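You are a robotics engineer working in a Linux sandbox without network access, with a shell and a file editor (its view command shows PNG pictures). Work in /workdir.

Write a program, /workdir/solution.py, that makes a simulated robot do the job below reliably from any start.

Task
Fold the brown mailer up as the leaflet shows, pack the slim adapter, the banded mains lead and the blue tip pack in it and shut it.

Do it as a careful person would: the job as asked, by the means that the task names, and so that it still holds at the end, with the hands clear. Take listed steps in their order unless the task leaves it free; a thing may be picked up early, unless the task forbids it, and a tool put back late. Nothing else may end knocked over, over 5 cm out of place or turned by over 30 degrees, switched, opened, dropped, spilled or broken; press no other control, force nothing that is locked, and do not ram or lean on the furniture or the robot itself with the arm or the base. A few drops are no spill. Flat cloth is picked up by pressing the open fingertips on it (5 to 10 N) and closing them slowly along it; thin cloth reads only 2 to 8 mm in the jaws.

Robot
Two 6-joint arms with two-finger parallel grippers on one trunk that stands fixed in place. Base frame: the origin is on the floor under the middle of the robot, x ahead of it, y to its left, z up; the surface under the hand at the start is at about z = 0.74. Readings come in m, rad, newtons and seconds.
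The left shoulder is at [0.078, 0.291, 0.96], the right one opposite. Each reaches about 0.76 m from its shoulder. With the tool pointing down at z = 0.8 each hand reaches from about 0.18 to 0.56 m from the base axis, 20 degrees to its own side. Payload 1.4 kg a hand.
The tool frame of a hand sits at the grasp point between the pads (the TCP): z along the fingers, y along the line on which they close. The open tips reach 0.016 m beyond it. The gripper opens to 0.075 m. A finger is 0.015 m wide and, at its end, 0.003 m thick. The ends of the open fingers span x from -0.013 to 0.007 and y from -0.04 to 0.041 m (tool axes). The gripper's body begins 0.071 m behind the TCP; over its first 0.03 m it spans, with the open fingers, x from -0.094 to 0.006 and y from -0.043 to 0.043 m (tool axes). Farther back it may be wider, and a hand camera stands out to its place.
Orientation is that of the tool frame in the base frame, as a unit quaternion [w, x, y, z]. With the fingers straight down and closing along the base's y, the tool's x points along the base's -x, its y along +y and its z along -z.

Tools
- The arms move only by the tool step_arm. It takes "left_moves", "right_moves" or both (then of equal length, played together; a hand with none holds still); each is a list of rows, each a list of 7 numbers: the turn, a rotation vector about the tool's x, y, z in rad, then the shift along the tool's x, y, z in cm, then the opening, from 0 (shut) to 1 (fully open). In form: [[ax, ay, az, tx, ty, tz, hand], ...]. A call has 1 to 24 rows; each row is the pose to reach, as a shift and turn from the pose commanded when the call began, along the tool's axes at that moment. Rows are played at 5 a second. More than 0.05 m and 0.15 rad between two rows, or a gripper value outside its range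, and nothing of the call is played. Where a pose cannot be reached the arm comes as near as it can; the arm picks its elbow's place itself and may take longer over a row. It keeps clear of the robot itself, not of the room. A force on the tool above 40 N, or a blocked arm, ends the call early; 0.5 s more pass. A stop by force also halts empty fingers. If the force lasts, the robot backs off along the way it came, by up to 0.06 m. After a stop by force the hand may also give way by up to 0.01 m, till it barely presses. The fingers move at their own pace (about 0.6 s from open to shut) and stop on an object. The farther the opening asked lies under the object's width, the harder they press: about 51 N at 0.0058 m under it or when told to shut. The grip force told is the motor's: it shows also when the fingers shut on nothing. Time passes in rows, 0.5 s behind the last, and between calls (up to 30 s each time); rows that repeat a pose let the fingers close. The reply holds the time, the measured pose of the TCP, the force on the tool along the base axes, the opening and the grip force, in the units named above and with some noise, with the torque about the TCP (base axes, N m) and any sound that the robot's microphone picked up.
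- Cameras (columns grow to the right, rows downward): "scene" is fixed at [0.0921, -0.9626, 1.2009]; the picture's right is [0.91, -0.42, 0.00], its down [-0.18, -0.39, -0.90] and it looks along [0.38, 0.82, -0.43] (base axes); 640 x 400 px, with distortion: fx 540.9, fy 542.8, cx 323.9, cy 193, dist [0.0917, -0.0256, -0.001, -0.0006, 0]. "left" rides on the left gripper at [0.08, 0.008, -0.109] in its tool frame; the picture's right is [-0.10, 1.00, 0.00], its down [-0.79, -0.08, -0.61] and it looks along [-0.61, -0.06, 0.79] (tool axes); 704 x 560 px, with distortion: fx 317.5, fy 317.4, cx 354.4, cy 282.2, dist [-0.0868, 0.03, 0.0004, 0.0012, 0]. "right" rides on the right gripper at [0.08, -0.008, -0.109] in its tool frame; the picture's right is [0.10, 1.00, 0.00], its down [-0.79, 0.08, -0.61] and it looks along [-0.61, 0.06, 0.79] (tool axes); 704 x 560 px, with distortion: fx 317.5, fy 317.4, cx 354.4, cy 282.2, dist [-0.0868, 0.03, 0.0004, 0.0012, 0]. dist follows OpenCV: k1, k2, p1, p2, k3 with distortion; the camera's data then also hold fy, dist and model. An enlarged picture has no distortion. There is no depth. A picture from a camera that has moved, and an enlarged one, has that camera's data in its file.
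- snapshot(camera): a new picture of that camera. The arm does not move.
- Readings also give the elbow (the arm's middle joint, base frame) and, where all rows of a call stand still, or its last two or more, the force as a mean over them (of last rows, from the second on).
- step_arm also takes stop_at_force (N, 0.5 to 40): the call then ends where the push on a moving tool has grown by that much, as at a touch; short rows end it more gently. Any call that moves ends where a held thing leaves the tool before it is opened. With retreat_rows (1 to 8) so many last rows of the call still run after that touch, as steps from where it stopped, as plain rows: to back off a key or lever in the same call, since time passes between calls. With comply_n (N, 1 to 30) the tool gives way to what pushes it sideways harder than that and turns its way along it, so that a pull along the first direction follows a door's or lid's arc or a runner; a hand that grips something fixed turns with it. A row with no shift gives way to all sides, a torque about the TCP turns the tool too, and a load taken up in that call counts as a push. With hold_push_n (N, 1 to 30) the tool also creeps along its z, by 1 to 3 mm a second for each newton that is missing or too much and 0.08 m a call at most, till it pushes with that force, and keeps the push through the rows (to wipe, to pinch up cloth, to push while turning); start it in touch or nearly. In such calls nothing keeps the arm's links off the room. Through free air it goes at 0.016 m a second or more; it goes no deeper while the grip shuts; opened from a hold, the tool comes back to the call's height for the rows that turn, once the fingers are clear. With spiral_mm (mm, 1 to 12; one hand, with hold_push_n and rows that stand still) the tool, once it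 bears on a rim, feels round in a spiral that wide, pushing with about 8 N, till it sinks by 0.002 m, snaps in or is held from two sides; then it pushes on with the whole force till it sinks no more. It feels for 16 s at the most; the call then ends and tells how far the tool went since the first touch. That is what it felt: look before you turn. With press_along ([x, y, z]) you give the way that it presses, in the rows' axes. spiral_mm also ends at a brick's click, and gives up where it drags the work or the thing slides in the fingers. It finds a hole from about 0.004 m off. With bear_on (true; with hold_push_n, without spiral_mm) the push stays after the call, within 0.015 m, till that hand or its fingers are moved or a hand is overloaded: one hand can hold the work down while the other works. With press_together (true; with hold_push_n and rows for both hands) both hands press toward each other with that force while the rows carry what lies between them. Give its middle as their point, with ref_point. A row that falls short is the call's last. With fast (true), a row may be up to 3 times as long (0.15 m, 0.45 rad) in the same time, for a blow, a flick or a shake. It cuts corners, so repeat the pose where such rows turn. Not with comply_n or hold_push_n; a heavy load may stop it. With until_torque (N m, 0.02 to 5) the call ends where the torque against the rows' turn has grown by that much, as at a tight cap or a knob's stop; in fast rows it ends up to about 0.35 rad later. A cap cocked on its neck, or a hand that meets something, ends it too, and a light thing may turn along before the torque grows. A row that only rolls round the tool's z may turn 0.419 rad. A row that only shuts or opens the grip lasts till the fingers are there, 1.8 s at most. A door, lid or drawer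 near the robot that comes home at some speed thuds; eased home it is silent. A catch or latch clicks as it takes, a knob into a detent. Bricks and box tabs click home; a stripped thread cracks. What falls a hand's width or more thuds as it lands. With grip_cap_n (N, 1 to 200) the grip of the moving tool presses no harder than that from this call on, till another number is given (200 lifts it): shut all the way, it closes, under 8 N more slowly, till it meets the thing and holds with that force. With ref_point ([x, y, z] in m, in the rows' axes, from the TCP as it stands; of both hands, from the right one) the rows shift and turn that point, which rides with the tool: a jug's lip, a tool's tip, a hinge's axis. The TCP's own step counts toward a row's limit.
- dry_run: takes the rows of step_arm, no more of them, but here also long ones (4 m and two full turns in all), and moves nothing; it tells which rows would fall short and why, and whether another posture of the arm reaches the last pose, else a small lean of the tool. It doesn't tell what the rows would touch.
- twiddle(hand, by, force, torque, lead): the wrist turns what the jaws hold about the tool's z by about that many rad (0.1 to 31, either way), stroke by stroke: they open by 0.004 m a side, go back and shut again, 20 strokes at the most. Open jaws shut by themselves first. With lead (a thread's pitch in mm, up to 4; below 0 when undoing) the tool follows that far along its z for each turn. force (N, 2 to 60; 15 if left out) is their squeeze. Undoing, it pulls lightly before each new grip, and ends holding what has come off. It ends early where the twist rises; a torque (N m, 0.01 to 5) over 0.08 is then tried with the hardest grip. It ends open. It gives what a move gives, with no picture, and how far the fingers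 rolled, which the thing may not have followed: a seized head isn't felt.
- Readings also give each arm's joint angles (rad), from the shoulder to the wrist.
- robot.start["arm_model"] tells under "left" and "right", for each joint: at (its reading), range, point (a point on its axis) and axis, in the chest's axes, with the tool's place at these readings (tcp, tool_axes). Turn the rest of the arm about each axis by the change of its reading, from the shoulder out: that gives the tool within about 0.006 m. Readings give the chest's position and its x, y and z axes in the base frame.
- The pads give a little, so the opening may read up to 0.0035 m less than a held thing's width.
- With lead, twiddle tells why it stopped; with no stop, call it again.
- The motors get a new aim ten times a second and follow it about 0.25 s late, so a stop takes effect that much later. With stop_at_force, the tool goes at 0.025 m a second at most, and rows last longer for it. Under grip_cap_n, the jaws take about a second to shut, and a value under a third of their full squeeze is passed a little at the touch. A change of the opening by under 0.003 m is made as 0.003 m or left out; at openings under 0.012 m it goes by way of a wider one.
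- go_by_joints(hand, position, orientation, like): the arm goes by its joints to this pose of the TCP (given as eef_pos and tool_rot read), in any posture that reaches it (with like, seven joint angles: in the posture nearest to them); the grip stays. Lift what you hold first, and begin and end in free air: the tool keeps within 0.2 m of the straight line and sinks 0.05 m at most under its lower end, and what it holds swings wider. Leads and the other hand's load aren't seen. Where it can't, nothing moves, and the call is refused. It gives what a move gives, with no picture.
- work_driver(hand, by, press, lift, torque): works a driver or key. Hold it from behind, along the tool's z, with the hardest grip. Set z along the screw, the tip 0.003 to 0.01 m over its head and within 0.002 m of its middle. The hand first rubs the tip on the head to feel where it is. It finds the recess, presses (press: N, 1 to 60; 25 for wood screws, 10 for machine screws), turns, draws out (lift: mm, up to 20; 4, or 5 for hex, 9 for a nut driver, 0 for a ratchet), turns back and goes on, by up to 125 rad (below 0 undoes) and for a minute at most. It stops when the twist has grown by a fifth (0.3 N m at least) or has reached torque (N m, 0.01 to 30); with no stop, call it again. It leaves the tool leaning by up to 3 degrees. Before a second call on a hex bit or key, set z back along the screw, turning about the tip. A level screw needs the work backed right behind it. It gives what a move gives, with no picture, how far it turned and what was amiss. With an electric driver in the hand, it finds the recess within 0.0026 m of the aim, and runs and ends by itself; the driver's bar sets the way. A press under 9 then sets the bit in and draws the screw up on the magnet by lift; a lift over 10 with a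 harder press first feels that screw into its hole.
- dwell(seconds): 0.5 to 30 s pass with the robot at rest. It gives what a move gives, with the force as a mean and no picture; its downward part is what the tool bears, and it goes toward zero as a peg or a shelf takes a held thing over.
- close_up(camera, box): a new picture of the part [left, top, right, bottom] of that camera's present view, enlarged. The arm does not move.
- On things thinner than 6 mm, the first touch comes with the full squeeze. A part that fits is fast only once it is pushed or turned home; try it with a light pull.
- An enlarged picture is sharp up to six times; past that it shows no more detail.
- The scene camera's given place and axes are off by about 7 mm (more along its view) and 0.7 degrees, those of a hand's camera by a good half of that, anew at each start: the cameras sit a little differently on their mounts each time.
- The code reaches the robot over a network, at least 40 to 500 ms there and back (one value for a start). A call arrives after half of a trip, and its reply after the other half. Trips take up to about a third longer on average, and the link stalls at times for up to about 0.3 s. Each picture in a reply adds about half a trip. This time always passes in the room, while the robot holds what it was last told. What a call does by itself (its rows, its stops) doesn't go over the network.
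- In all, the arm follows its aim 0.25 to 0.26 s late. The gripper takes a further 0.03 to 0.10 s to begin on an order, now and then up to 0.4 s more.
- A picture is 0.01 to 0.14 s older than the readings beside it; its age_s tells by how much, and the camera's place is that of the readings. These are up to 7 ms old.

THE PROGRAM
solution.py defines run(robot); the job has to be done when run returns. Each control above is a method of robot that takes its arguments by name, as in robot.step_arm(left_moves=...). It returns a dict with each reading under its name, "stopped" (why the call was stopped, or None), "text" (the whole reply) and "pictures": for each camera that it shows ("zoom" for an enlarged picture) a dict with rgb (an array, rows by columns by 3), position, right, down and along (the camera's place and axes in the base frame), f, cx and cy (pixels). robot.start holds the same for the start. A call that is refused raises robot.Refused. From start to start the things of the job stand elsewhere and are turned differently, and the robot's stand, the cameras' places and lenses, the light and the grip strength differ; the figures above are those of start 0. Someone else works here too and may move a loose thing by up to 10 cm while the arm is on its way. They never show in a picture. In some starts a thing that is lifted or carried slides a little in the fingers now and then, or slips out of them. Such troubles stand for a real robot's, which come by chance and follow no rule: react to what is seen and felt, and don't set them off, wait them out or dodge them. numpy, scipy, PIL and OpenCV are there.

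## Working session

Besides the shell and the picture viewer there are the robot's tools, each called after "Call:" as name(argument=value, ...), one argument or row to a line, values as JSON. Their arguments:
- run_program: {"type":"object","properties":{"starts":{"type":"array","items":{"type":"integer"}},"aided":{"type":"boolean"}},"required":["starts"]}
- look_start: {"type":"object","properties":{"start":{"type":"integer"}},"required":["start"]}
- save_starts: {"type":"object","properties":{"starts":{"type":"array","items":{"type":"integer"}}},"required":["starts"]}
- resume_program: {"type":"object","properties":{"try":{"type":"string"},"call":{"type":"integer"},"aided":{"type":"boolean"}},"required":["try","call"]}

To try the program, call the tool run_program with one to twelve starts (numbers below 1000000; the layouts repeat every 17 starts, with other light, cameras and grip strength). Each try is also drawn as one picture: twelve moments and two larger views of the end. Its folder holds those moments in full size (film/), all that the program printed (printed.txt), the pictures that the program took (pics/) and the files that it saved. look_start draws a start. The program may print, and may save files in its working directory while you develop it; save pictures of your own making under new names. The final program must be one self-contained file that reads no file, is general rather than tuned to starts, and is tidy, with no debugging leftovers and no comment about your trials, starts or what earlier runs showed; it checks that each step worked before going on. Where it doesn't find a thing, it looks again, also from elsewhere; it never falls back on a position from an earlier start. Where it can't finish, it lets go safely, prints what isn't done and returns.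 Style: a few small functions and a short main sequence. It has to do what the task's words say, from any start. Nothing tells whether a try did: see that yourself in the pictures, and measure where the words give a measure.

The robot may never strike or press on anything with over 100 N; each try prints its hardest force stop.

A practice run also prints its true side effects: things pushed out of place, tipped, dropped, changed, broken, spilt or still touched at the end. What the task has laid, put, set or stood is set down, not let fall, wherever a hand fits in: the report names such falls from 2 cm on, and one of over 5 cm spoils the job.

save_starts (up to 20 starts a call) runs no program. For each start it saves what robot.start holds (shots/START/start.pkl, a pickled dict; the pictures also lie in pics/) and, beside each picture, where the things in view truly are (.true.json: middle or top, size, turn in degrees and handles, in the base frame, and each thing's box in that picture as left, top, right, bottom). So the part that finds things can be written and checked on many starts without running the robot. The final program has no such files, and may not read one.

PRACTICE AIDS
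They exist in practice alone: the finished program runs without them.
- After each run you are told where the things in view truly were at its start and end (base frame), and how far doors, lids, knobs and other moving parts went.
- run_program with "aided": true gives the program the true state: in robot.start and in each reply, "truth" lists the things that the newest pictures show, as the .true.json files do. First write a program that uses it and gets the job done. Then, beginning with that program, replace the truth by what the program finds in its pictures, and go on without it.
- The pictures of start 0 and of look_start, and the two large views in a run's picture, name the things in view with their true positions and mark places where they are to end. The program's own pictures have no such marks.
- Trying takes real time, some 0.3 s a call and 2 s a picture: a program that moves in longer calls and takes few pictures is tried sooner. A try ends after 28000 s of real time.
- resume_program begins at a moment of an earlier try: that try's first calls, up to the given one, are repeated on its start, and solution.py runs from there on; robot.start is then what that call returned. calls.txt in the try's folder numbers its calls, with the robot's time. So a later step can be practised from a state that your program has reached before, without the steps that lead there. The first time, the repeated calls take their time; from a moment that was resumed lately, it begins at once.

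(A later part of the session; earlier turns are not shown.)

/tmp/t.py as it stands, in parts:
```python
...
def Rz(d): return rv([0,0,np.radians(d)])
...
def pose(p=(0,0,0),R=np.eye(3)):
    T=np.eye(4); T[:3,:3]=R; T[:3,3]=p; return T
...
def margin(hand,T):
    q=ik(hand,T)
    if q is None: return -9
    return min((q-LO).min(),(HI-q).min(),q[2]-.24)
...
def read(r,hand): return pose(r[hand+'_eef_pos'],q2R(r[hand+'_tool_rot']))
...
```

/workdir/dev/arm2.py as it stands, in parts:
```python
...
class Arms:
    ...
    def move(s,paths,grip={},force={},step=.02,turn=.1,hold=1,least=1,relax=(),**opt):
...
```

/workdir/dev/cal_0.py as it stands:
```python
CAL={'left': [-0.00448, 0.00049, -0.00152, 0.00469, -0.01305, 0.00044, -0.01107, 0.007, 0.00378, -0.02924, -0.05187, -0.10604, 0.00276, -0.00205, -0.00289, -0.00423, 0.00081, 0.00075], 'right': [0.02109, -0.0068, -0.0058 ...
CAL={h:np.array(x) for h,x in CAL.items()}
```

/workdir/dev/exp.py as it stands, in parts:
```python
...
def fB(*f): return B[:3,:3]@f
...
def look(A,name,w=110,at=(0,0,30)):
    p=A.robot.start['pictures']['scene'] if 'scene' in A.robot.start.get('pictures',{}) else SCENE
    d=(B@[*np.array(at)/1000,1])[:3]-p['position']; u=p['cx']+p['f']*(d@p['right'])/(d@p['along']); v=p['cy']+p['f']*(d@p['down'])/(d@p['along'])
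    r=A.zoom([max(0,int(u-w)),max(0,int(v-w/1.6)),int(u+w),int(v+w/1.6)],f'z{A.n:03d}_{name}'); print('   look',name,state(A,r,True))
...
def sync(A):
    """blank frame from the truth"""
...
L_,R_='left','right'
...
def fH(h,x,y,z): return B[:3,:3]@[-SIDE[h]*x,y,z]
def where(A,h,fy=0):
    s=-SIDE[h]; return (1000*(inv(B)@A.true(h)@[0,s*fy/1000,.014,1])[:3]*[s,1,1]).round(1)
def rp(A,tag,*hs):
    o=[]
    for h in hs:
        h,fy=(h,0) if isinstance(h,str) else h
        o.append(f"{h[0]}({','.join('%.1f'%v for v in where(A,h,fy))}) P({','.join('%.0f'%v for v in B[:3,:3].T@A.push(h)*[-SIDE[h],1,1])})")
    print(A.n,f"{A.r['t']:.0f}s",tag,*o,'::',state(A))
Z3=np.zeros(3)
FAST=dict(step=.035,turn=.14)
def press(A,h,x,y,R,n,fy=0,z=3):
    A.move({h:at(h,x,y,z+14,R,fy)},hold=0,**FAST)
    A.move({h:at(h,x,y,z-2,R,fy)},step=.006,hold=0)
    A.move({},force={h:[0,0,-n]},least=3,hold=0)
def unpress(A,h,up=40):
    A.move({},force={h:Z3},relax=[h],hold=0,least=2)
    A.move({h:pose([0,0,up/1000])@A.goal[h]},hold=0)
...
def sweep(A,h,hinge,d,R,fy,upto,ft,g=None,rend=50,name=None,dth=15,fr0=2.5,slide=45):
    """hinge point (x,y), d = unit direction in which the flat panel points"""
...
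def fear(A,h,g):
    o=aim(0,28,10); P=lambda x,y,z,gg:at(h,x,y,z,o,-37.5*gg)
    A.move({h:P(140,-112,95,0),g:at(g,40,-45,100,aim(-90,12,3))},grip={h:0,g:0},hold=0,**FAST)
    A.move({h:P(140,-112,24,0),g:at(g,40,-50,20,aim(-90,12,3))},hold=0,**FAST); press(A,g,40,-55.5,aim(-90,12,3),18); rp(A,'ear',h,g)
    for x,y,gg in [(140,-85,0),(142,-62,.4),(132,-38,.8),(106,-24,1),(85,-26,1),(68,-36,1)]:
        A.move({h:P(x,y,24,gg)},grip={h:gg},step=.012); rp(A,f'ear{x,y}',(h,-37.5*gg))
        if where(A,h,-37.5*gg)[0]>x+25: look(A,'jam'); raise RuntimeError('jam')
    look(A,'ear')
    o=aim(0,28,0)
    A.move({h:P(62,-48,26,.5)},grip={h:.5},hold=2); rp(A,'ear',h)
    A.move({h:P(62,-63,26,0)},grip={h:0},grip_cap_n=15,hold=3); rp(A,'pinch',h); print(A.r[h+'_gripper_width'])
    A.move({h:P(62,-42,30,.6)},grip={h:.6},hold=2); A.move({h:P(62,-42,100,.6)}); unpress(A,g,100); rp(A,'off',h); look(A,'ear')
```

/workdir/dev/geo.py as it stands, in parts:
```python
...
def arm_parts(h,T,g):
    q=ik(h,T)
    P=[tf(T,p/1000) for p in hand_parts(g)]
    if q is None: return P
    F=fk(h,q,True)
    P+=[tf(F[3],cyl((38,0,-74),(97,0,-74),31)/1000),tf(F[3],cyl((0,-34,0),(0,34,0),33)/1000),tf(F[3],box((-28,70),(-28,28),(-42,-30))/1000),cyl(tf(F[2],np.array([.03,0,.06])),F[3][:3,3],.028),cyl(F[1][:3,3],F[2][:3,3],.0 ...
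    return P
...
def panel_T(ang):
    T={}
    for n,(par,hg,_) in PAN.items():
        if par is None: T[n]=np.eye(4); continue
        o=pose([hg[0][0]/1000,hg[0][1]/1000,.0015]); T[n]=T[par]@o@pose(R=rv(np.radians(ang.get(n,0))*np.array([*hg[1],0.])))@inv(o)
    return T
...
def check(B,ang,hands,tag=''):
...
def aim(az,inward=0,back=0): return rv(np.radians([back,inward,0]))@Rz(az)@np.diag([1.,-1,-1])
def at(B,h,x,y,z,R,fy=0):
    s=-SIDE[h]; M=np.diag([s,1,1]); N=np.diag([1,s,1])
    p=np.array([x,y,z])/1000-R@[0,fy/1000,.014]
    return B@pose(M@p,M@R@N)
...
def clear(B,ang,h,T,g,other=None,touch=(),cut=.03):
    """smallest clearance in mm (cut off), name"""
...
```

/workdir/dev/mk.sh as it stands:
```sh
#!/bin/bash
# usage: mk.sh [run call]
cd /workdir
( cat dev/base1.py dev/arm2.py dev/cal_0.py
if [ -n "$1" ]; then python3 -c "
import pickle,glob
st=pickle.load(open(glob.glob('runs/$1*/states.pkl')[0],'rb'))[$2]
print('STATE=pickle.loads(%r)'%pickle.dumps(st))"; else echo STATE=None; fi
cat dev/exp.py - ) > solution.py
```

```bash
cd /workdir/dev; cat > t4.py <<'EOF'
from geo import *
np.set_printoptions(legacy='1.25')
B=pose([.385,.0,.74],Rz(-90))
L=lambda *a,**k:at(B,'left',*a,**k); R=lambda *a,**k:at(B,'right',*a,**k)
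an={'F':85,'RF':90,'LF':90,'Rin':15,'Lin':15,'RB':90,'LB':90}
S=[]
for th,b in [(0,10),(40,25),(88,45)]:
    T=panel_T({'B':th,'RB':90})['RB']; p=(T@[.138,.092,.0015,1])[:3]*1000
    S.append(({**an,'B':th},arm_parts('left',L(*p,aim(-90,0,b)),.05)))
for hp in((10,10),(30,10),(30,-10),(10,-10)):
  res=[]
  for az in(-90,-60,-30,0,30):
    for i in(10,20,30):
      for b in(0,10,20,30):
        c=(99,)
        for a,o in S[::-1]:
            c=min(c,clear(B,a,'right',R(*hp,3,aim(az,i,b)),0,o,touch=('base',)))
            if c[0]<5: break
        res.append((*c,az,i,b))
  print(hp,sorted(res)[::-1][:5])
for az,i,b in[(-90,0,45),(-90,0,35),(-90,10,35),(-90,0,40),(-75,0,40),(-105,0,40)]:
  for p in[(98.5,28,32),(98.5,30,4),(98.5,20,15)]:
    check(B,{**an,'B':90},{'left':(L(*p,aim(az,i,b)),.05)},f'{az,i,b,p}')
EOF
time python3 t4.py
```

```text
(10, 10) [(8.8, 'lid', -90, 20, 30), (5.0, 'RF', -60, 30, 30), (4.6, 'arm', -30, 30, 20), (4.0, 'arm', 30, 30, 10), (3.2, 'arm', 0, 30, 10)]
(30, 10) [(9.6, 'RB', -30, 30, 20), (7.1, 'RF', -60, 20, 30), (4.2, 'F', 0, 30, 20), (4.1, 'arm', -30, 20, 20), (3.9, 'tuck', 0, 20, 10)]
(30, -10) [(9.7, 'tuck', -90, 10, 20), (7.3, 'RF', -60, 20, 20), (4.0, 'arm', 30, 20, 0), (2.2, 'tuck', -30, 20, 10), (1.3, 'F', -30, 30, 20)]
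(10, -10) [(9.7, 'tuck', -90, 20, 20), (5.7, 'RF', -60, 30, 20), (5.4, 'F', -90, 20, 30), (4.7, 'arm', 30, 30, 0), (2.4, 'tuck', -30, 30, 10)]
(-90, 0, 45, (98.5, 28, 32)) l: m0.74 LF:2/f+1 LB:0/f+0; 
(-90, 0, 45, (98.5, 30, 4)) l: m0.74 low cam 18 base:0/f+0 LF:0/f+1 LB:0/f+0 Lout:2/f+0; 
(-90, 0, 45, (98.5, 20, 15)) l: m0.70 base:6/f+0 LF:0/f+1 LB:0/f+0 Lout:7/f+0; 
(-90, 0, 35, (98.5, 28, 32)) l: m0.90 lid:1/f-4 LB:0/f+0 Lwing:0/f+3; 
(-90, 0, 35, (98.5, 30, 4)) l: m0.89 base:0/f+0 lid:1/f-4 LF:0/f+2 LB:0/f+0 Lout:2/f+0 Lwing:0/f+3; 
(-90, 0, 35, (98.5, 20, 15)) l: m0.86 base:7/f+0 lid:5/f-3 LF:0/f+1 LB:0/f+0 Lout:8/f+0 Lwing:5/f+4; 
(-90, 10, 35, (98.5, 28, 32)) l: m0.79 lid:8/body LB:0/f+0 Lwing:0/f+3; 
(-90, 10, 35, (98.5, 30, 4)) l: m0.78 base:0/f+0 lid:7/body LF:0/f-2 LB:0/f+0 Lout:2/f+0 Lwing:0/f+3; 
(-90, 10, 35, (98.5, 20, 15)) l: m0.75 base:6/f+0 LF:0/f-1 LB:0/f+0 Lout:7/f+0 Lwing:4/f+4; 
(-90, 0, 40, (98.5, 28, 32)) l: m0.81 lid:7/f-3 LF:6/f+1 LB:0/f+0 Lwing:6/f-3; 
(-90, 0, 40, (98.5, 30, 4)) l: m0.81 base:0/f+0 lid:5/f-3 LF:0/f+1 LB:0/f+0 Lout:2/f+0 Lwing:5/f-3; 
(-90, 0, 40, (98.5, 20, 15)) l: m0.78 base:6/f+0 LF:0/f+1 LB:0/f+0 Lout:7/f+0; 
(-75, 0, 40, (98.5, 28, 32)) l: m0.84 LF:5/f-1 LB:0/f+0; 
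(-75, 0, 40, (98.5, 30, 4)) l: m0.84 base:0/f-0 lid:7/f+4 LF:0/f+1 LB:0/f+0 Lout:0/f+0; 
(-75, 0, 40, (98.5, 20, 15)) l: m0.81 base:7/f-0 LF:0/f+1 LB:0/f+0 Lout:8/f+0; 
(-105, 0, 40, (98.5, 28, 32)) l: m0.78 LF:4/f+1 LB:0/f+0 Lwing:8/f-3; 
(-105, 0, 40, (98.5, 30, 4)) l: m0.77 base:0/f+0 LF:0/f+1 LB:0/f+0 Lout:2/f+0 Lwing:6/f-3; 
(-105, 0, 40, (98.5, 20, 15)) l: m0.74 base:6/f+0 LF:0/f+1 LB:0/f+0 Lout:7/f+0; 
real	0m9.126s
user	0m9.151s
sys	0m0.120s
```

```bash
cd /workdir; python3 - <<'EOF'
s=open('dev/exp.py').read()
s=s.replace("A.move({h:P(62,-42,30,.6)},grip={h:.6},hold=2); A.move({h:P(62,-42,100,.6)}); unpress","A.move({h:P(62,0,30,1)},grip={h:1},hold=2); A.move({h:P(62,0,100,1)}); unpress")
s+='''
def bear(A,h,g):
    o=aim(-90,40,15); P=lambda x,z:at(h,x,92,z,o)
    A.move({h:P(168,60),g:at(g,30,98,60,aim(-90,20,10))},grip={h:0,g:0},grip_cap_n=200,hold=0,**FAST)
    press(A,g,30,98,aim(-90,20,10),16)
    A.move({h:[P(168,20),P(166,3)]},step=.012); rp(A,'down',h,g)
    A.move({h:P(152,3)},force={h:fH(h,-1.5,0,0)},step=.008); rp(A,'in',h)
    hold=sweep(A,h,(100,92),(1,0),o,0,150,2,g,rend=42,name='ear',dth=22,fr0=1,slide=30)
    A.move({h:P(58,13)},force={h:[0,0,-3],g:hold},step=.01); rp(A,'over',h)
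    A.move({h:[P(70,35),P(100,45),P(115,45),P(125,85)]},force={h:Z3}); unpress(A,g,60); rp(A,'off',h)
'''
open('dev/exp.py','w').write(s)
EOF
dev/mk.sh 047 126 <<'EOF'
def main(A):
    A.move({L_:at(L_,60,0,110,aim(-45,25,0)),R_:at(R_,100,0,110,aim(-90,25,10))},hold=0,**FAST)
    A.move({L_:at(L_,30,98,100,aim(-90,20,10)),R_:at(R_,168,92,100,aim(-90,40,15))},hold=0,**FAST)
    bear(A,R_,L_); sync(A)
    A.move({R_:at(R_,125,98,100,aim(-90,20,10)),L_:at(L_,100,92,100,aim(-90,40,15))},hold=0,**FAST)
    A.move({R_:at(R_,30,98,100,aim(-90,20,10))},hold=0,**FAST)
    bear(A,L_,R_); look(A,'ears')
EOF
```

```text
(no output)
```

Call:
resume_program(
  try="047_start0",
  call=126,
  aided=true,
)

```text
start 0: the program ran to its end; ended at 296 s after 36 calls; force stops 0; side effects: none; picture: runs/048_start0/film.png
truly, at the start (base frame, m): brown mailer middle [0.366, -0.027, 0.741], turned -78.0 degrees; slim adapter middle [0.411, 0.278, 0.753], turned -7.0 degrees; brown mailer inside top [0.37, -0.026, 0.743], turned -78.0 degrees; banded mains lead middle [0.544, 0.354, 0.749], turned -165.0 degrees; blue tip pack middle [0.369, -0.336, 0.749], turned -59.0 degrees; brown mailer right front ear middle [0.299, -0.173, 0.741], turned to -0.0 degrees (shut 90.0, open 0.0); brown mailer right outer wall middle [0.395, -0.161, 0.741], turned to 0.0 degrees (shut 90.0, open 0.0); brown mailer front wall middle [0.27, -0.047, 0.741], turned to 0.0 degrees (shut 90.0, open 0.0); brown mailer left inner wall middle [0.321, 0.18, 0.741], turned to 0.0 degrees (shut 90.0, open 0.0); brown mailer left wall top middle [0.328, 0.144, 0.741], turned to 0.0 degrees (shut 90.0, open 0.0); brown mailer right wall top middle [0.403, -0.197, 0.741], turned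 to 0.0 degrees (shut 90.0, open 0.0); brown mailer left outer wall middle [0.336, 0.108, 0.741], turned to 0.0 degrees (shut 90.0, open 0.0); brown mailer left front ear middle [0.244, 0.079, 0.741], turned to -0.0 degrees (shut 90.0, open 0.0); brown mailer right inner wall middle [0.411, -0.233, 0.741], turned to 0.0 degrees (shut 90.0, open 0.0); brown mailer right back ear middle [0.488, -0.132, 0.741], turned to 0.0 degrees (shut 90.0, open 0.0); brown mailer left back ear middle [0.433, 0.12, 0.741], turned to 0.0 degrees (shut 90.0, open 0.0)
truly, at the end (base frame, m): brown mailer middle [0.385, 0.0, 0.741], turned -89.0 degrees; slim adapter middle [0.338, 0.4, 0.753], turned -7.0 degrees; brown mailer inside top [0.389, 0.0, 0.743], turned -89.0 degrees; banded mains lead middle [0.544, 0.354, 0.749], turned -165.0 degrees; blue tip pack middle [0.369, -0.336, 0.749], turned -59.0 degrees; brown mailer left back ear middle [0.48, 0.101, 0.77], turned to 91.5 degrees (shut 90.0, open 0.0); brown mailer back wall middle [0.483, 0.002, 0.741], turned to 0.0 degrees (shut 90.0, open 0.0); brown mailer right back ear middle [0.484, -0.126, 0.749], turned to 14.2 degrees (shut 90.0, open 0.0); brown mailer left outer wall middle [0.383, 0.137, 0.742], turned to 0.1 degrees (shut 90.0, open 0.0); brown mailer lid middle [0.58, 0.003, 0.742], turned to 0.0 degrees (shut 90.0, open 0.0); brown mailer left wall top middle [0.382, 0.175, 0.742], turned to -0.8 degrees (shut 90.0, open 0.0); brown mailer left inner wall middle [0.381, 0.21, 0.751], turned to 16.3 degrees (shut 90.0, open 0.0); brown mailer left lid wing middle [0.578, 0.121, 0.742], turned to 0.2 degrees (shut 90.0, open 0.0); brown mailer left front ear middle [0.338, 0.099, 0.781], turned to 90.1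 degrees (shut 90.0, open 0.0); brown mailer right lid wing middle [0.583, -0.114, 0.742], turned to 0.1 degrees (shut 90.0, open 0.0); brown mailer right front ear middle [0.342, -0.101, 0.781], turned to 89.1 degrees (shut 90.0, open 0.0)
truly, parts that move: brown mailer right front ear turns from 90 (shut) to 0 (open) degrees: -0 at the start, -33.8 to 162.2 on the way, 89.1 at the end; brown mailer right outer wall turns from 90 (shut) to 0 (open) degrees: 0 at the start, 0 to 0.1 on the way, 0.1 at the end; brown mailer front wall turns from 90 (shut) to 0 (open) degrees: 0 at the start, 0 to 86.9 on the way, 74.2 at the end; brown mailer left inner wall turns from 90 (shut) to 0 (open) degrees: 0 at the start, 0 to 16.3 on the way, 16.3 at the end; brown mailer left wall top turns from 90 (shut) to 0 (open) degrees: 0 at the start, -0.9 to 0 on the way, -0.8 at the end; brown mailer right wall top turns from 90 (shut) to 0 (open) degrees: 0 at the start, -0.9 to 0 on the way, -0.8 at the end; brown mailer left outer wall turns from 90 (shut) to 0 (open) degrees: 0 at the start, 0 to 0.2 on the way, 0.1 at the end; brown mailer left front ear turns from 90 (shut) to 0 (open) degrees: -0 at the start, -33.8 to 164.6 on the way, 90.1 at the end
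   B [0.385, 0.0, 0.742] -88.9
133 247s down r(164.1,96.1,10.0) P(-1,0,-2) l(31.6,95.8,1.3) P(-0,1,-17) :: box 0,0,2 y-89 t0 | RBear 10 | LBear 13 | Rin 13 | LFear 90
134 249s in r(158.7,95.3,5.1) P(-6,2,-4) :: box 0,0,2 y-89 t0 | RBear 7
    135 ear ft2 a31 r59 [-1. -1.  2.] box 0,0,2 y-89 t0 | RBear 14 | RFear 89
    136 ear ft2 a62 r55 [ 0. -1.  1.] box 0,0,2 y-89 t0
    137 ear ft2 a95 r54 [ 0. -0.  0.] box 0,0,2 y-89 t0
    138 ear ft2 a125 r52 [-0.  0. -1.] box 0,0,2 y-89 t0
    139 ear ft2 a155 r45 [-2.  1. -2.] box 0,0,2 y-89 t0
140 259s over r(63.2,86.2,3.1) P(-1,1,-2) :: box 0,0,2 y-89 t0
143 264s off r(126.1,92.5,84.7) P(1,-1,1) :: box 0,0,1 y-89 t0
   B [0.385, 0.0, 0.741] -89.0
150 276s down l(166.4,89.8,2.4) P(-1,1,-1) r(28.5,93.8,-2.0) P(0,1,-17) :: box 0,0,2 y-89 t0 | Lin 16
151 278s in l(154.2,88.9,2.3) P(-4,1,-3) :: box 0,0,2 y-89 t0
    152 ear ft2 a28 r52 [ 1. -0.  2.] box 0,0,2 y-89 t0 | LBear 34
    153 ear ft2 a58 r51 [1. 0. 1.] box 0,0,2 y-89 t0 | LBear 60
    154 ear ft2 a86 r47 [ 2.  1. -0.] box 0,0,2 y-89 t0 | LBear 88
    155 ear ft2 a114 r47 [ 1.  1. -1.] box 0,0,2 y-89 t0 | LBear 116
    156 ear ft2 a138 r45 [ 1.  1. -2.] box 0,0,2 y-89 t0 | LBear 141
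    157 ear ft2 a153 r42 [ 2.  1. -3.] box 0,0,2 y-89 t0 | LBear 157
158 289s over l(61.8,90.1,9.5) P(-2,1,-4) :: box 0,0,2 y-89 t0 | LBear 172
161 295s off l(124.0,92.7,86.1) P(2,-1,3) :: box 0,0,1 y-89 t0 | LBear 92
   look ears box 0,0,1 y-89 t0 | LBear 92 | RBear 14 | Lin 16 | LFear 90 | RFear 89
```

```bash
cd /workdir; python3 - <<'EOF'
s=open('dev/exp.py').read()
s=s.replace("""    A.move({h:[P(168,20),P(166,3)]},step=.012); rp(A,'down',h,g)
    A.move({h:P(152,3)},force={h:fH(h,-1.5,0,0)},step=.008); rp(A,'in',h)
""","""    A.move({h:P(172,15)},hold=0); A.move({h:P(170,-6)},step=.007); rp(A,'down',h,g); z=where(A,h)[2]+1
    A.move({h:[P(165,z),P(152,z)]},force={h:fH(h,-1,0,0)},step=.008); rp(A,'in',h)
""")
s+='''
def earpt(th,y=106,z=46):
    t=np.radians(th); return 64+(y-64)*np.cos(t)-z*np.sin(t),1.5+(y-64)*np.sin(t)+z*np.cos(t)
def raiseB(A,h,g):
    P=lambda th,b,y=100,z=42:at(h,99,*earpt(th,y,z),aim(-90,0,b))
    A.move({h:P(0,-5,100,90),g:at(g,25,10,100,aim(-90,20,15))},grip={h:.55,g:0},hold=0,**FAST)
    press(A,g,25,10,aim(-90,20,15),18); hold=A.force[g][:3].copy()
    A.move({h:P(0,-5)},step=.012); rp(A,'ear',h,g)
    A.move({},grip={h:0},grip_cap_n=40,hold=5); print(A.r[h+'_gripper_width'],A.r[h+'_gripper_force'])
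    for th in (15,32,50):
        A.move({h:P(th,th-5)},force={h:np.r_[0,0,0,fB(.28,0,0)]},turn=.07); rp(A,f'B{th}',h)
    A.move({},force={h:np.r_[fB(0,-1,-5),fB(.25,0,0)]},least=2,hold=0)
    A.move({},force={g:Z3},relax=[g],hold=0,least=2); A.move({g:[at(g,40,0,50,aim(-90,20,20)),at(g,110,-10,110,aim(-90,30,20))]},hold=0); rp(A,'free',h)
    A.move({},grip={h:0},grip_cap_n=14,hold=2)
    for th in (65,78,90):
        A.move({h:P(th,45)},force={h:fB(0,-2.5,-8)},turn=.07); rp(A,f'B{th}',h); print(A.r[h+'_gripper_width'],A.r[h+'_gripper_force'])
    A.move({},grip={h:0},grip_cap_n=200,hold=2); A.move({},force={h:fB(0,-1,-14)},least=3); rp(A,'hold',h); look(A,'B')
'''
open('dev/exp.py','w').write(s)
EOF
dev/mk.sh 048 162 <<'EOF'
def main(A):
    A.move({L_:at(L_,60,98,110,aim(-90,20,10)),R_:at(R_,140,92,110,aim(-90,40,15))},hold=0,**FAST)
    A.move({L_:at(L_,30,98,100,aim(-90,20,10)),R_:at(R_,168,92,100,aim(-90,40,15))},hold=0,**FAST)
    bear(A,R_,L_); sync(A)
    A.move({R_:at(R_,110,60,110,aim(-90,20,10)),L_:at(L_,60,98,110,aim(-90,10,0))},hold=0,**FAST)
    raiseB(A,L_,R_)
EOF
```

```text
(no output)
```

Call:
resume_program(
  try="048_start0",
  call=162,
  aided=true,
)

```text
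start 0: the program crashed; ended at 329 s after 20 calls; force stops 0; side effects: none; picture: runs/049_start0/film.png
truly, at the start (base frame, m): brown mailer middle [0.366, -0.027, 0.741], turned -78.0 degrees; slim adapter middle [0.411, 0.278, 0.753], turned -7.0 degrees; brown mailer inside top [0.37, -0.026, 0.743], turned -78.0 degrees; banded mains lead middle [0.544, 0.354, 0.749], turned -165.0 degrees; blue tip pack middle [0.369, -0.336, 0.749], turned -59.0 degrees; brown mailer right front ear middle [0.299, -0.173, 0.741], turned to -0.0 degrees (shut 90.0, open 0.0); brown mailer right outer wall middle [0.395, -0.161, 0.741], turned to 0.0 degrees (shut 90.0, open 0.0); brown mailer front wall middle [0.27, -0.047, 0.741], turned to 0.0 degrees (shut 90.0, open 0.0); brown mailer left inner wall middle [0.321, 0.18, 0.741], turned to 0.0 degrees (shut 90.0, open 0.0); brown mailer left wall top middle [0.328, 0.144, 0.741], turned to 0.0 degrees (shut 90.0, open 0.0); brown mailer right wall top middle [0.403, -0.197, 0.741], turned to 0.0 degrees (shut 90.0, open 0.0); brown mailer left outer wall middle [0.336, 0.108, 0.741], turned to 0.0 degrees (shut 90.0, open 0.0); brown mailer left front ear middle [0.244, 0.079, 0.741], turned to -0.0 degrees (shut 90.0, open 0.0); brown mailer right inner wall middle [0.411, -0.233, 0.741], turned to 0.0 degrees (shut 90.0, open 0.0); brown mailer right back ear middle [0.488, -0.132, 0.741], turned to 0.0 degrees (shut 90.0, open 0.0); brown mailer left back ear middle [0.433, 0.12, 0.741], turned to 0.0 degrees (shut 90.0, open 0.0)
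truly, at the end (base frame, m): brown mailer middle [0.385, 0.0, 0.741], turned -89.0 degrees; slim adapter middle [0.338, 0.4, 0.753], turned -7.0 degrees; brown mailer inside top [0.389, 0.0, 0.743], turned -89.0 degrees; banded mains lead middle [0.544, 0.354, 0.749], turned -165.0 degrees; blue tip pack middle [0.369, -0.336, 0.749], turned -59.0 degrees; brown mailer right back ear middle [0.484, -0.098, 0.77], turned to 91.4 degrees (shut 90.0, open 0.0); brown mailer left back ear middle [0.48, 0.101, 0.77], turned to 91.5 degrees (shut 90.0, open 0.0); brown mailer right front ear middle [0.342, -0.101, 0.781], turned to 89.1 degrees (shut 90.0, open 0.0); brown mailer right outer wall middle [0.388, -0.138, 0.742], turned to 0.1 degrees (shut 90.0, open 0.0); brown mailer back wall middle [0.483, 0.002, 0.741], turned to 0.0 degrees (shut 90.0, open 0.0); brown mailer right wall top middle [0.388, -0.175, 0.742], turned to -0.8 degrees (shut 90.0, open 0.0); brown mailer right inner wall middle [0.389, -0.211, 0.749], turned to 12.8 degrees (shut 90.0, open 0.0); brown mailer left lid wing middle [0.578, 0.121, 0.742], turned to 0.2 degrees (shut 90.0, open 0.0); brown mailer lid middle [0.58, 0.003, 0.742], turned to 0.0 degrees (shut 90.0, open 0.0); brown mailer left front ear middle [0.338, 0.099, 0.781], turned to 90.1 degrees (shut 90.0, open 0.0); brown mailer left outer wall middle [0.383, 0.137, 0.742], turned to 0.1 degrees (shut 90.0, open 0.0)
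truly, parts that move: brown mailer right front ear turns from 90 (shut) to 0 (open) degrees: -0 at the start, -0 to 89.2 on the way, 89.1 at the end; brown mailer right outer wall turns from 90 (shut) to 0 (open) degrees: 0 at the start, 0 to 0.1 on the way, 0.1 at the end; brown mailer front wall turns from 90 (shut) to 0 (open) degrees: 0 at the start, 0 to 74.2 on the way, 74.2 at the end; brown mailer left inner wall turns from 90 (shut) to 0 (open) degrees: 0 at the start, 0 to 16.3 on the way, 16.3 at the end; brown mailer left wall top turns from 90 (shut) to 0 (open) degrees: 0 at the start, -0.8 to 0 on the way, -0.8 at the end; brown mailer right wall top turns from 90 (shut) to 0 (open) degrees: 0 at the start, -0.8 to 0 on the way, -0.8 at the end; brown mailer left outer wall turns from 90 (shut) to 0 (open) degrees: 0 at the start, 0 to 0.2 on the way, 0.1 at the end; brown mailer left front ear turns from 90 (shut) to 0 (open) degrees: -0 at the start, -0 to 90.2 on the way, 90.1 at the end
   B [0.385, 0.0, 0.741] -89.0
170 308s down r(169.1,89.2,-0.8) P(-1,1,-2) l(32.4,93.2,1.2) P(-1,1,-18) :: box 0,0,2 y-89 t0 | RBear 14 | LBear 92 | Rin 13 | LFear 90
171 310s in r(153.4,91.1,2.1) P(-3,1,-3) :: box 0,0,2 y-89 t0 | RFear 89
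    172 ear ft2 a26 r50 [-0. -1.  2.] box 0,0,2 y-89 t0 | RBear 35
    173 ear ft2 a54 r48 [-1. -0.  0.] box 0,0,2 y-89 t0 | RBear 58
    174 ear ft2 a82 r43 [-1.  0.  0.] box 0,0,2 y-89 t0 | RBear 86
    175 ear ft2 a110 r45 [-2.  1. -2.] box 0,0,2 y-89 t0 | RBear 113
    176 ear ft2 a136 r42 [-2.  1. -2.] box 0,0,2 y-89 t0 | RBear 137
    177 ear ft2 a153 r42 [-2.  1. -3.] box 0,0,2 y-89 t0 | RBear 154
178 321s over r(60.9,89.4,7.6) P(-2,1,-4) :: box 0,0,2 y-89 t0 | RBear 172
181 327s off r(125.7,93.8,85.1) P(1,-1,2) :: box 0,0,1 y-89 t0 | RBear 91
   B [0.385, 0.0, 0.741] -88.9
Traceback (most recent call last):
  File "solution.py", line 184, in run
    sync(A); main(A)
             ~~~~^^^
  File "solution.py", line 319, in main
    raiseB(A,L_,R_)
    ~~~~~~^^^^^^^^^
  File "solution.py", line 302, in raiseB
    A.move({h:P(0,-5,100,90),g:at(g,25,10,100,aim(-90,20,15))},grip={h:.55,g:0},hold=0,**FAST)
    ~~~~~~^^^^^^^^^^^^^^^^^^^^^^^^^^^^^^^^^^^^^^^^^^^^^^^^^^^^^^^^^^^^^^^^^^^^^^^^^^^^^^^^^^^^
  File "solution.py", line 110, in move
    if q is None or (q<LO).any() or (q>HI).any(): raise RuntimeError(f'unreachable {h} {i} {q} {goal[h][:3,3]}')
                                                  ^^^^^^^^^^^^^^^^^^^^^^^^^^^^^^^^^^^^^^^^^^^^^^^^^^^^^^^^^^^^^^
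RuntimeError: unreachable left 1 None [0.4835 0.0887 0.8516]
```

```bash
cd /workdir/dev; cat > t5.py <<'EOF'
from geo import *
for B in (pose([.385,.0,.74],Rz(-90)),pose([.385,.03,.74],Rz(-90)),pose([.405,-.02,.74],Rz(-90))):
  for z in (42,80):
    for i in (0,):
      print(z,[round(margin('left',at(B,'left',99,100,z,aim(-90,i,b))),2) for b in (-10,-5,0,5,10,15)])
EOF
python3 t5.py
```

```text
42 [-9, np.float64(0.04), np.float64(0.34), np.float64(0.52), np.float64(0.68), np.float64(0.84)]
80 [-9, -9, np.float64(0.2), np.float64(0.4), np.float64(0.57), np.float64(0.72)]
42 [-9, np.float64(0.19), np.float64(0.4), np.float64(0.58), np.float64(0.73), np.float64(0.88)]
80 [-9, np.float64(0.04), np.float64(0.28), np.float64(0.46), np.float64(0.62), np.float64(0.77)]
42 [-9, -9, -9, np.float64(0.36), np.float64(0.57), np.float64(0.74)]
80 [-9, -9, -9, np.float64(0.21), np.float64(0.44), np.float64(0.62)]
```

```bash
cd /workdir; python3 - <<'EOF'
s=open('dev/exp.py').read()
s=s[:s.index('def raiseB')]+'''
def raiseB(A,h,g):
    P=lambda th,b,y=100,z=42:at(h,99,*earpt(th,y,z),aim(-90,0,b))
    A.move({h:P(0,14,100,85),g:at(g,25,10,100,aim(-90,20,15))},grip={h:.55,g:0},hold=0,**FAST)
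    press(A,g,25,10,aim(-90,20,15),18); hold=A.force[g][:3].copy()
    A.move({h:P(0,8)},step=.012); rp(A,'ear',h,g)
    A.move({},grip={h:0},grip_cap_n=40,hold=5); print(A.r[h+'_gripper_width'],A.r[h+'_gripper_force'])
    for th in (15,36):
        A.move({h:P(th,th+8)},force={h:np.r_[0,0,0,fB(.28,0,0)]},turn=.07); rp(A,f'B{th}',h)
    A.move({},grip={h:0},force={h:fB(0,-4,-2),g:hold+fB(0,2.5,0)},grip_cap_n=14,least=2,hold=1); rp(A,'soft',h); print(A.r[h+'_gripper_width'],A.r[h+'_gripper_force'])
    A.move({h:P(55,45)},force={h:fB(0,-4.5,-5)},turn=.07); rp(A,f'B55',h)
    A.move({},force={h:fB(0,-3,-9),g:hold},least=2,hold=0)
    A.move({},force={g:Z3},relax=[g],hold=0,least=2); A.move({g:[at(g,40,0,50,aim(-90,20,20)),at(g,110,-10,110,aim(-90,30,20))]},hold=0); rp(A,'free',h)
    for th in (68,80,90):
        A.move({h:P(th,45)},force={h:fB(0,-2.5,-9)},turn=.07); rp(A,f'B{th}',h); print(A.r[h+'_gripper_width'],A.r[h+'_gripper_force'])
    A.move({},grip={h:0},grip_cap_n=200,hold=2); A.move({},force={h:fB(0,-1,-14)},least=3); rp(A,'hold',h); look(A,'B')
'''
open('dev/exp.py','w').write(s)
EOF
dev/mk.sh 049 182 <<'EOF'
def main(A):
    raiseB(A,L_,R_)
EOF
```

```text
(no output)
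```

Call:
resume_program(
  try="049_start0",
  call=182,
  aided=true,
)

```text
start 0: the program ran to its end; ended at 361 s after 19 calls; force stops 0; side effects: sample box left back ear is still touched; picture: runs/050_start0/film.png
truly, at the start (base frame, m): brown mailer middle [0.366, -0.027, 0.741], turned -78.0 degrees; slim adapter middle [0.411, 0.278, 0.753], turned -7.0 degrees; brown mailer inside top [0.37, -0.026, 0.743], turned -78.0 degrees; banded mains lead middle [0.544, 0.354, 0.749], turned -165.0 degrees; blue tip pack middle [0.369, -0.336, 0.749], turned -59.0 degrees; brown mailer right front ear middle [0.299, -0.173, 0.741], turned to -0.0 degrees (shut 90.0, open 0.0); brown mailer right outer wall middle [0.395, -0.161, 0.741], turned to 0.0 degrees (shut 90.0, open 0.0); brown mailer front wall middle [0.27, -0.047, 0.741], turned to 0.0 degrees (shut 90.0, open 0.0); brown mailer left inner wall middle [0.321, 0.18, 0.741], turned to 0.0 degrees (shut 90.0, open 0.0); brown mailer left wall top middle [0.328, 0.144, 0.741], turned to 0.0 degrees (shut 90.0, open 0.0); brown mailer right wall top middle [0.403, -0.197, 0.741], turned to 0.0 degrees (shut 90.0, open 0.0); brown mailer left outer wall middle [0.336, 0.108, 0.741], turned to 0.0 degrees (shut 90.0, open 0.0); brown mailer left front ear middle [0.244, 0.079, 0.741], turned to -0.0 degrees (shut 90.0, open 0.0); brown mailer right inner wall middle [0.411, -0.233, 0.741], turned to 0.0 degrees (shut 90.0, open 0.0); brown mailer right back ear middle [0.488, -0.132, 0.741], turned to 0.0 degrees (shut 90.0, open 0.0); brown mailer left back ear middle [0.433, 0.12, 0.741], turned to 0.0 degrees (shut 90.0, open 0.0)
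truly, at the end (base frame, m): brown mailer middle [0.373, -0.004, 0.742], turned -87.0 degrees; slim adapter middle [0.338, 0.4, 0.753], turned -7.0 degrees; brown mailer inside top [0.377, -0.003, 0.743], turned -87.0 degrees; blue tip pack middle [0.369, -0.336, 0.749], turned -59.0 degrees; brown mailer left back ear middle [0.434, 0.1, 0.785], turned to 89.3 degrees (shut 90.0, open 0.0); brown mailer left outer wall middle [0.365, 0.134, 0.742], turned to 0.2 degrees (shut 90.0, open 0.0); brown mailer right front ear middle [0.334, -0.106, 0.781], turned to 89.0 degrees (shut 90.0, open 0.0); brown mailer left front ear middle [0.322, 0.094, 0.781], turned to 90.1 degrees (shut 90.0, open 0.0); brown mailer left wall top middle [0.363, 0.171, 0.742], turned to -0.8 degrees (shut 90.0, open 0.0); brown mailer right back ear middle [0.445, -0.099, 0.785], turned to 91.3 degrees (shut 90.0, open 0.0); brown mailer back wall middle [0.461, 0.001, 0.766], turned to 45.4 degrees (shut 90.0, open 0.0); brown mailer left lid wing middle [0.523, 0.123, 0.835], turned to 0.2 degrees (shut 90.0, open 0.0); brown mailer right outer wall middle [0.381, -0.141, 0.742], turned to 0.1 degrees (shut 90.0, open 0.0); brown mailer left inner wall middle [0.361, 0.206, 0.751], turned to 16.3 degrees (shut 90.0, open 0.0); brown mailer right wall top middle [0.383, -0.178, 0.742], turned to -0.8 degrees (shut 90.0, open 0.0); brown mailer right inner wall middle [0.385, -0.214, 0.749], turned to 12.8 degrees (shut 90.0, open 0.0)
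truly, parts that move: brown mailer right front ear turns from 90 (shut) to 0 (open) degrees: -0 at the start, -0 to 89.1 on the way, 89 at the end; brown mailer right outer wall turns from 90 (shut) to 0 (open) degrees: 0 at the start, 0 to 0.1 on the way, 0.1 at the end; brown mailer front wall turns from 90 (shut) to 0 (open) degrees: 0 at the start, 0 to 74.3 on the way, 74.3 at the end; brown mailer left inner wall turns from 90 (shut) to 0 (open) degrees: 0 at the start, 0 to 16.3 on the way, 16.3 at the end; brown mailer left wall top turns from 90 (shut) to 0 (open) degrees: 0 at the start, -0.8 to 0 on the way, -0.8 at the end; brown mailer right wall top turns from 90 (shut) to 0 (open) degrees: 0 at the start, -0.8 to 0 on the way, -0.8 at the end; brown mailer left outer wall turns from 90 (shut) to 0 (open) degrees: 0 at the start, 0 to 0.2 on the way, 0.2 at the end; brown mailer left front ear turns from 90 (shut) to 0 (open) degrees: -0 at the start, -0 to 90.1 on the way, 90.1 at the end
   B [0.385, 0.0, 0.741] -89.0
187 337s ear l(99.2,99.7,42.1) P(0,-0,0) r(24.9,-0.5,-2.5) P(0,1,-19) :: box 0,0,1 y-89 t0 | LBear 92 | F 74 | RFear 89 | RBear 91 | LFear 90
0.0022 51.3
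189 342s B15 l(97.9,88.8,50.7) P(-0,2,-0) :: box 0,0,1 y-89 t0 | LBear 90 | B 14 | Lin 16
190 344s B36 l(97.9,68.9,55.6) P(0,-1,4) :: box 0,0,1 y-89 t0 | B 36
191 346s soft l(97.9,68.1,54.6) P(0,-5,0) :: box 0,0,1 y-89 t0
0.0026 17.5
192 348s B55 l(99.5,56.6,52.9) P(0,-10,1) :: box -0,-1,1 y-88 t0 | B 41
195 353s free l(99.9,55.0,52.4) P(0,-8,-4) :: box -0,-1,1 y-88 t0 | Rin 13
196 355s B68 l(98.3,45.1,52.4) P(0,-5,-6) :: box 3,-10,1 y-87 t0
0.0026 14.8
197 356s B80 l(98.0,40.1,52.0) P(-0,-5,-8) :: box 3,-12,1 y-87 t0 | B 44
0.0027 14.8
198 357s B90 l(98.1,38.4,50.8) P(-1,-4,-11) :: box 3,-12,2 y-87 t0 | B 45
0.0027 14.6
200 361s hold l(99.3,36.8,49.6) P(-1,-2,-16) :: box 4,-12,2 y-87 t0
   look B box 4,-12,2 y-87 t0 | LBear 89 | RFear 89 | LFear 90 | RBear 91 | B 45 | Lin 16 | Rin 13
```

```bash
cd /workdir/dev; cat > t5.py <<'EOF'
from geo import *
np.set_printoptions(legacy='1.25')
def earpt(th,y=106,z=46):
    t=np.radians(th); return 64+(y-64)*np.cos(t)-z*np.sin(t),1.5+(y-64)*np.sin(t)+z*np.cos(t)
for B in (pose([.385,.0,.74],Rz(-90)),pose([.385,-.03,.74],Rz(-90))):
  for y,z in ((96,40),(96,72)):
      print(y,z,np.round(earpt(43,y,z)),[round(margin('left',at(B,'left',99,*earpt(43,y,z),aim(-90,0,b))),2) for b in (-10,-5,0,5,10,15)])
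an={'F':80,'RF':90,'LF':90,'Rin':15,'Lin':15,'RB':90,'LB':90}
B=pose([.385,.0,.74],Rz(-90))
for th,b in((43,51),(45,55),(50,58)):
    check(B,{**an,'B':th},{'right':(at(B,'right',99,*earpt(th,100,42),aim(-90,0,b)),.05),'left':(at(B,'left',99,*earpt(th,96,40),aim(-90,0,0)),.5)},f'{th}')
for th,b in((90,47),(90,43),(90,52)):
    check(B,{**an,'B':th},{'left':(at(B,'left',99,*earpt(th,96,40),aim(-90,0,b)),.05)},f'{th} {b}')
EOF
python3 t5.py
```

```text
96 40 [60. 53.] [0.16, 0.33, 0.49, 0.63, 0.77, 0.9]
96 72 [38. 76.] [0.2, 0.35, 0.49, 0.62, 0.75, 0.87]
96 40 [60. 53.] [0.04, 0.26, 0.43, 0.58, 0.72, 0.85]
96 72 [38. 76.] [0.13, 0.3, 0.44, 0.57, 0.7, 0.82]
43 r: m0.77 F:7/cam RB:0/f-0; l: m0.49; arms 112 body-body
45 r: m0.71 RB:0/f-0; l: m0.50; arms 113 body-body
50 r: m0.65 RB:0/f-0; l: m0.51; arms 114 body-body
90 47 l: m0.69 LF:0/f+1 LB:0/f+0; 
90 43 l: m0.75 LF:2/f+1 LB:0/f+0; 
90 52 l: m0.63 LF:0/f+1 LB:0/f+0; 
```

```bash
cd /workdir; python3 - <<'EOF'
s=open('dev/exp.py').read()
s=s[:s.index('def raiseB')]+'''
def raiseB(A,h,g):
    P=lambda h,th,b,y=102,z=38:at(h,99,*earpt(th,y,z),aim(-90,0,b))
    W=lambda n:np.r_[0,0,-n,fB(.28,0,0)]
    A.move({g:P(g,0,14,102,85),h:at(h,120,10,110,aim(-90,10,5))},grip={h:.55,g:.55},hold=0,**FAST)
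    A.move({g:P(g,0,8)},step=.012); rp(A,'ear',g)
    A.move({},grip={g:0},grip_cap_n=200,hold=4); print(A.r[g+'_gripper_width'],A.r[g+'_gripper_force'])
    A.move({},force={g:[0,0,-5]},hold=0,least=2)
    A.move({g:[P(g,th,th+8) for th in (15,30,45)]},force={g:W(6)},turn=.07); rp(A,f'B45',g)
    A.move({h:P(h,45,0,110,78)},hold=0,**FAST); A.move({h:P(h,45,-1)},step=.012); rp(A,'ear',h)
    A.move({},grip={h:0},hold=4); print(A.r[h+'_gripper_width'],A.r[h+'_gripper_force'])
    A.move({},force={g:Z3,h:W(6)},least=2,hold=0); A.move({},grip={g:.5},hold=2); rp(A,'over',h,g)
    A.move({g:[P(g,45,50,102,80),at(g,150,-10,120,aim(-90,20,25))]},hold=0,**FAST); rp(A,'free',h)
    for ths in ((60,75),(90,)):
        A.move({h:[P(h,th,th-46) for th in ths]},force={h:W(8)},turn=.07); rp(A,f'B{ths}',h)
    A.move({},force={h:np.r_[0,0,-14,fB(.1,0,0)]},least=3); rp(A,'hold',h); look(A,'B')
'''
open('dev/exp.py','w').write(s)
EOF
dev/mk.sh 049 182 <<'EOF'
def main(A):
    raiseB(A,L_,R_)
EOF
```

```text
(no output)
```

Call:
resume_program(
  try="049_start0",
  call=182,
  aided=true,
)

```text
start 0: the program ran to its end; ended at 358 s after 15 calls; force stops 0; side effects: sample box left back ear is still touched; picture: runs/051_start0/film.png
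truly, at the start (base frame, m): brown mailer middle [0.366, -0.027, 0.741], turned -78.0 degrees; slim adapter middle [0.411, 0.278, 0.753], turned -7.0 degrees; brown mailer inside top [0.37, -0.026, 0.743], turned -78.0 degrees; banded mains lead middle [0.544, 0.354, 0.749], turned -165.0 degrees; blue tip pack middle [0.369, -0.336, 0.749], turned -59.0 degrees; brown mailer right front ear middle [0.299, -0.173, 0.741], turned to -0.0 degrees (shut 90.0, open 0.0); brown mailer right outer wall middle [0.395, -0.161, 0.741], turned to 0.0 degrees (shut 90.0, open 0.0); brown mailer front wall middle [0.27, -0.047, 0.741], turned to 0.0 degrees (shut 90.0, open 0.0); brown mailer left inner wall middle [0.321, 0.18, 0.741], turned to 0.0 degrees (shut 90.0, open 0.0); brown mailer left wall top middle [0.328, 0.144, 0.741], turned to 0.0 degrees (shut 90.0, open 0.0); brown mailer right wall top middle [0.403, -0.197, 0.741], turned to 0.0 degrees (shut 90.0, open 0.0); brown mailer left outer wall middle [0.336, 0.108, 0.741], turned to 0.0 degrees (shut 90.0, open 0.0); brown mailer left front ear middle [0.244, 0.079, 0.741], turned to -0.0 degrees (shut 90.0, open 0.0); brown mailer right inner wall middle [0.411, -0.233, 0.741], turned to 0.0 degrees (shut 90.0, open 0.0); brown mailer right back ear middle [0.488, -0.132, 0.741], turned to 0.0 degrees (shut 90.0, open 0.0); brown mailer left back ear middle [0.433, 0.12, 0.741], turned to 0.0 degrees (shut 90.0, open 0.0)
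truly, at the end (base frame, m): brown mailer middle [0.38, -0.002, 0.742], turned -88.0 degrees; slim adapter middle [0.338, 0.4, 0.753], turned -7.0 degrees; brown mailer inside top [0.384, -0.002, 0.743], turned -88.0 degrees; banded mains lead middle [0.544, 0.354, 0.749], turned -165.0 degrees; blue tip pack middle [0.369, -0.336, 0.749], turned -59.0 degrees; brown mailer left back ear middle [0.413, 0.099, 0.775], turned to 89.5 degrees (shut 90.0, open 0.0); brown mailer left front ear middle [0.333, 0.096, 0.78], turned to 90.0 degrees (shut 90.0, open 0.0); brown mailer left outer wall middle [0.375, 0.135, 0.742], turned to 0.5 degrees (shut 90.0, open 0.0); brown mailer right lid wing middle [0.452, -0.117, 0.873], turned to 0.1 degrees (shut 90.0, open 0.0); brown mailer left wall top middle [0.374, 0.172, 0.742], turned to -0.8 degrees (shut 90.0, open 0.0); brown mailer left lid wing middle [0.444, 0.118, 0.873], turned to 0.2 degrees (shut 90.0, open 0.0); brown mailer right front ear middle [0.34, -0.104, 0.78], turned to 89.1 degrees (shut 90.0, open 0.0); brown mailer back wall middle [0.445, 0.0, 0.776], turned to 88.3 degrees (shut 90.0, open 0.0); brown mailer left inner wall middle [0.373, 0.208, 0.751], turned to 16.3 degrees (shut 90.0, open 0.0); brown mailer right back ear middle [0.42, -0.101, 0.775], turned to 90.2 degrees (shut 90.0, open 0.0); brown mailer right outer wall middle [0.385, -0.14, 0.742], turned to 0.1 degrees (shut 90.0, open 0.0)
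truly, parts that move: brown mailer right front ear turns from 90 (shut) to 0 (open) degrees: -0 at the start, -0 to 89.1 on the way, 89.1 at the end; brown mailer right outer wall turns from 90 (shut) to 0 (open) degrees: 0 at the start, 0 to 0.1 on the way, 0.1 at the end; brown mailer front wall turns from 90 (shut) to 0 (open) degrees: 0 at the start, 0 to 0 on the way, 0 at the end; brown mailer left inner wall turns from 90 (shut) to 0 (open) degrees: 0 at the start, 0 to 16.3 on the way, 16.3 at the end; brown mailer left wall top turns from 90 (shut) to 0 (open) degrees: 0 at the start, -0.8 to 0 on the way, -0.8 at the end; brown mailer right wall top turns from 90 (shut) to 0 (open) degrees: 0 at the start, -0.8 to 0 on the way, -0.8 at the end; brown mailer left outer wall turns from 90 (shut) to 0 (open) degrees: 0 at the start, 0 to 0.5 on the way, 0.5 at the end; brown mailer left front ear turns from 90 (shut) to 0 (open) degrees: -0 at the start, -0 to 90.1 on the way, 90 at the end
   B [0.385, 0.0, 0.741] -88.9
184 332s ear r(99.9,102.5,37.7) P(0,-1,2) :: box 0,0,1 y-89 t0 | RBear 91 | LFear 90 | LBear 92 | Lin 16 | RFear 89
0.0021 51.1
187 339s B45 r(100.7,55.4,52.0) P(0,2,-4) :: box 2,-6,1 y-89 t0 | RBear 90 | B 43 | Rin 13
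189 343s ear l(98.9,64.2,53.4) P(0,-0,2) :: box 2,-6,1 y-89 t0
0.0022 50.6
192 348s over l(98.3,65.7,52.7) P(0,1,-7) r(98.3,61.8,58.6) P(0,0,0) :: box 2,-6,2 y-89 t0 | LBear 90
193 350s free l(98.4,65.8,52.7) P(0,1,-7) :: box 2,-6,1 y-89 t0
194 353s B(60, 75) l(97.6,36.5,48.7) P(-0,2,-8) :: box 2,-5,1 y-88 t0 | B 73
195 355s B(90,) l(98.1,24.6,41.4) P(-0,2,-7) :: box 2,-5,2 y-88 t0 | B 88
196 357s hold l(97.8,22.7,40.3) P(0,2,-15) :: box 2,-5,2 y-88 t0
   look B box 2,-5,2 y-88 t0 | LBear 90 | LFear 90 | RFear 89 | B 88 | Lin 16 | RBear 90
```

```bash
cd /workdir/dev; cat > t5.py <<'EOF'
from geo import *
np.set_printoptions(legacy='1.25')
B=pose([.385,.0,.74],Rz(-90))
an={'F':78,'RF':90,'LF':90,'Rin':15,'Lin':15,'RB':90,'LB':90,'B':89}
hold=(at(B,'left',99,24,41,aim(-90,0,44)),.05)
print('fy sign',aim(-90,0,0)[:,1])
for y,b in((-12,20),(-8,28)):
  print(y,b)
  for o,x,z,lam,g in((0,235,3,45,0),(45,190,85,45,0),(80,122,105,55,.5),(90,100,105,60,1)):
    check(B,{**an,'Rout':o},{'right':(at(B,'right',x,y,z,aim(-90,lam,b),37.5*g),g),'left':hold},f'o{o}')
  for tp,i,lam,g in((50,15,60,1),(85,15,30,.9),(90,25,10,.8),(90,45,3,.6),(90,90,0,.13)):
    check(B,{**an,'Rout':90,'Rtop':tp,'Rin':i},{'right':(at(B,'right',106,y,32,aim(-90,lam,b),-37.5*g),g),'left':hold},f'l{lam}')
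EOF
python3 t5.py | sed 's/l: m0.[0-9]* LF:[^;]*;//'
```

```text
fy sign [-1. -0.  0.]
-12 20
o0 r: m0.70 Rin:2/f+0;  arms 304 body-f+
o45 r: m0.73;  arms 244 body-f+
o80 r: m0.63 Rin:5/f+0;  arms 175 body-f+
o90 r: m0.56 Rin:2/f+0;  arms 153 body-f+
l60 r: m0.60 RF:2/f-0 Rout:2/f-0 Rin:3/f+0;  arms 121 body-f+
l30 r: m0.76 RF:3/f-0 Rout:2/f-0 Rin:1/f+0;  arms 107 body-f+
l10 r: m0.95 tuck:5/j5 RF:4/f-0 Rout:3/f-0 Rtop:8/f-0 Rin:0/f+0;  arms 71 j5-j5
l3 r: m1.02 tuck:5/j5 RF:4/f-0 RB:6/f-0 Rout:2/f-0 Rtop:4/f-0 Rin:0/f+0;  arms 54 j5-j5
l0 r: m1.01 tuck:3/j5 RF:2/f+0 RB:4/f+0 Rout:1/f-1 Rtop:2/f+1 Rin:0/f+0;  arms 62 j5-j5
-8 28
o0 r: m0.64 low body 22 Rin:2/f+0;  arms 305 body-f+
o45 r: m0.59;  arms 244 body-f+
o80 r: m0.55 Rin:5/f+0;  arms 175 body-f+
o90 r: m0.56 Rin:2/f+0;  arms 153 body-f+
l60 r: m0.49 RF:2/f-0 Rout:2/f-0 Rin:2/f+0;  arms 121 body-f+
l30 r: m0.63 RF:3/f-0 RB:8/f-0 Rout:2/f-0 Rin:0/f+0;  arms 108 body-f+
l10 r: m0.83 RF:4/f-0 RB:8/f-0 Rout:3/f-0 Rtop:7/f-0 Rin:0/f+0;  arms 61 j5-j5
l3 r: m0.89 RF:4/f-0 RB:6/f-0 Rout:2/f-0 Rtop:4/f-0 Rin:0/f+0;  arms 42 j5-j5
l0 r: m0.88 RF:2/f+0 RB:3/f+0 Rout:1/f-1 Rtop:1/f+0 Rin:0/f+0;  arms 51 j5-j5
```

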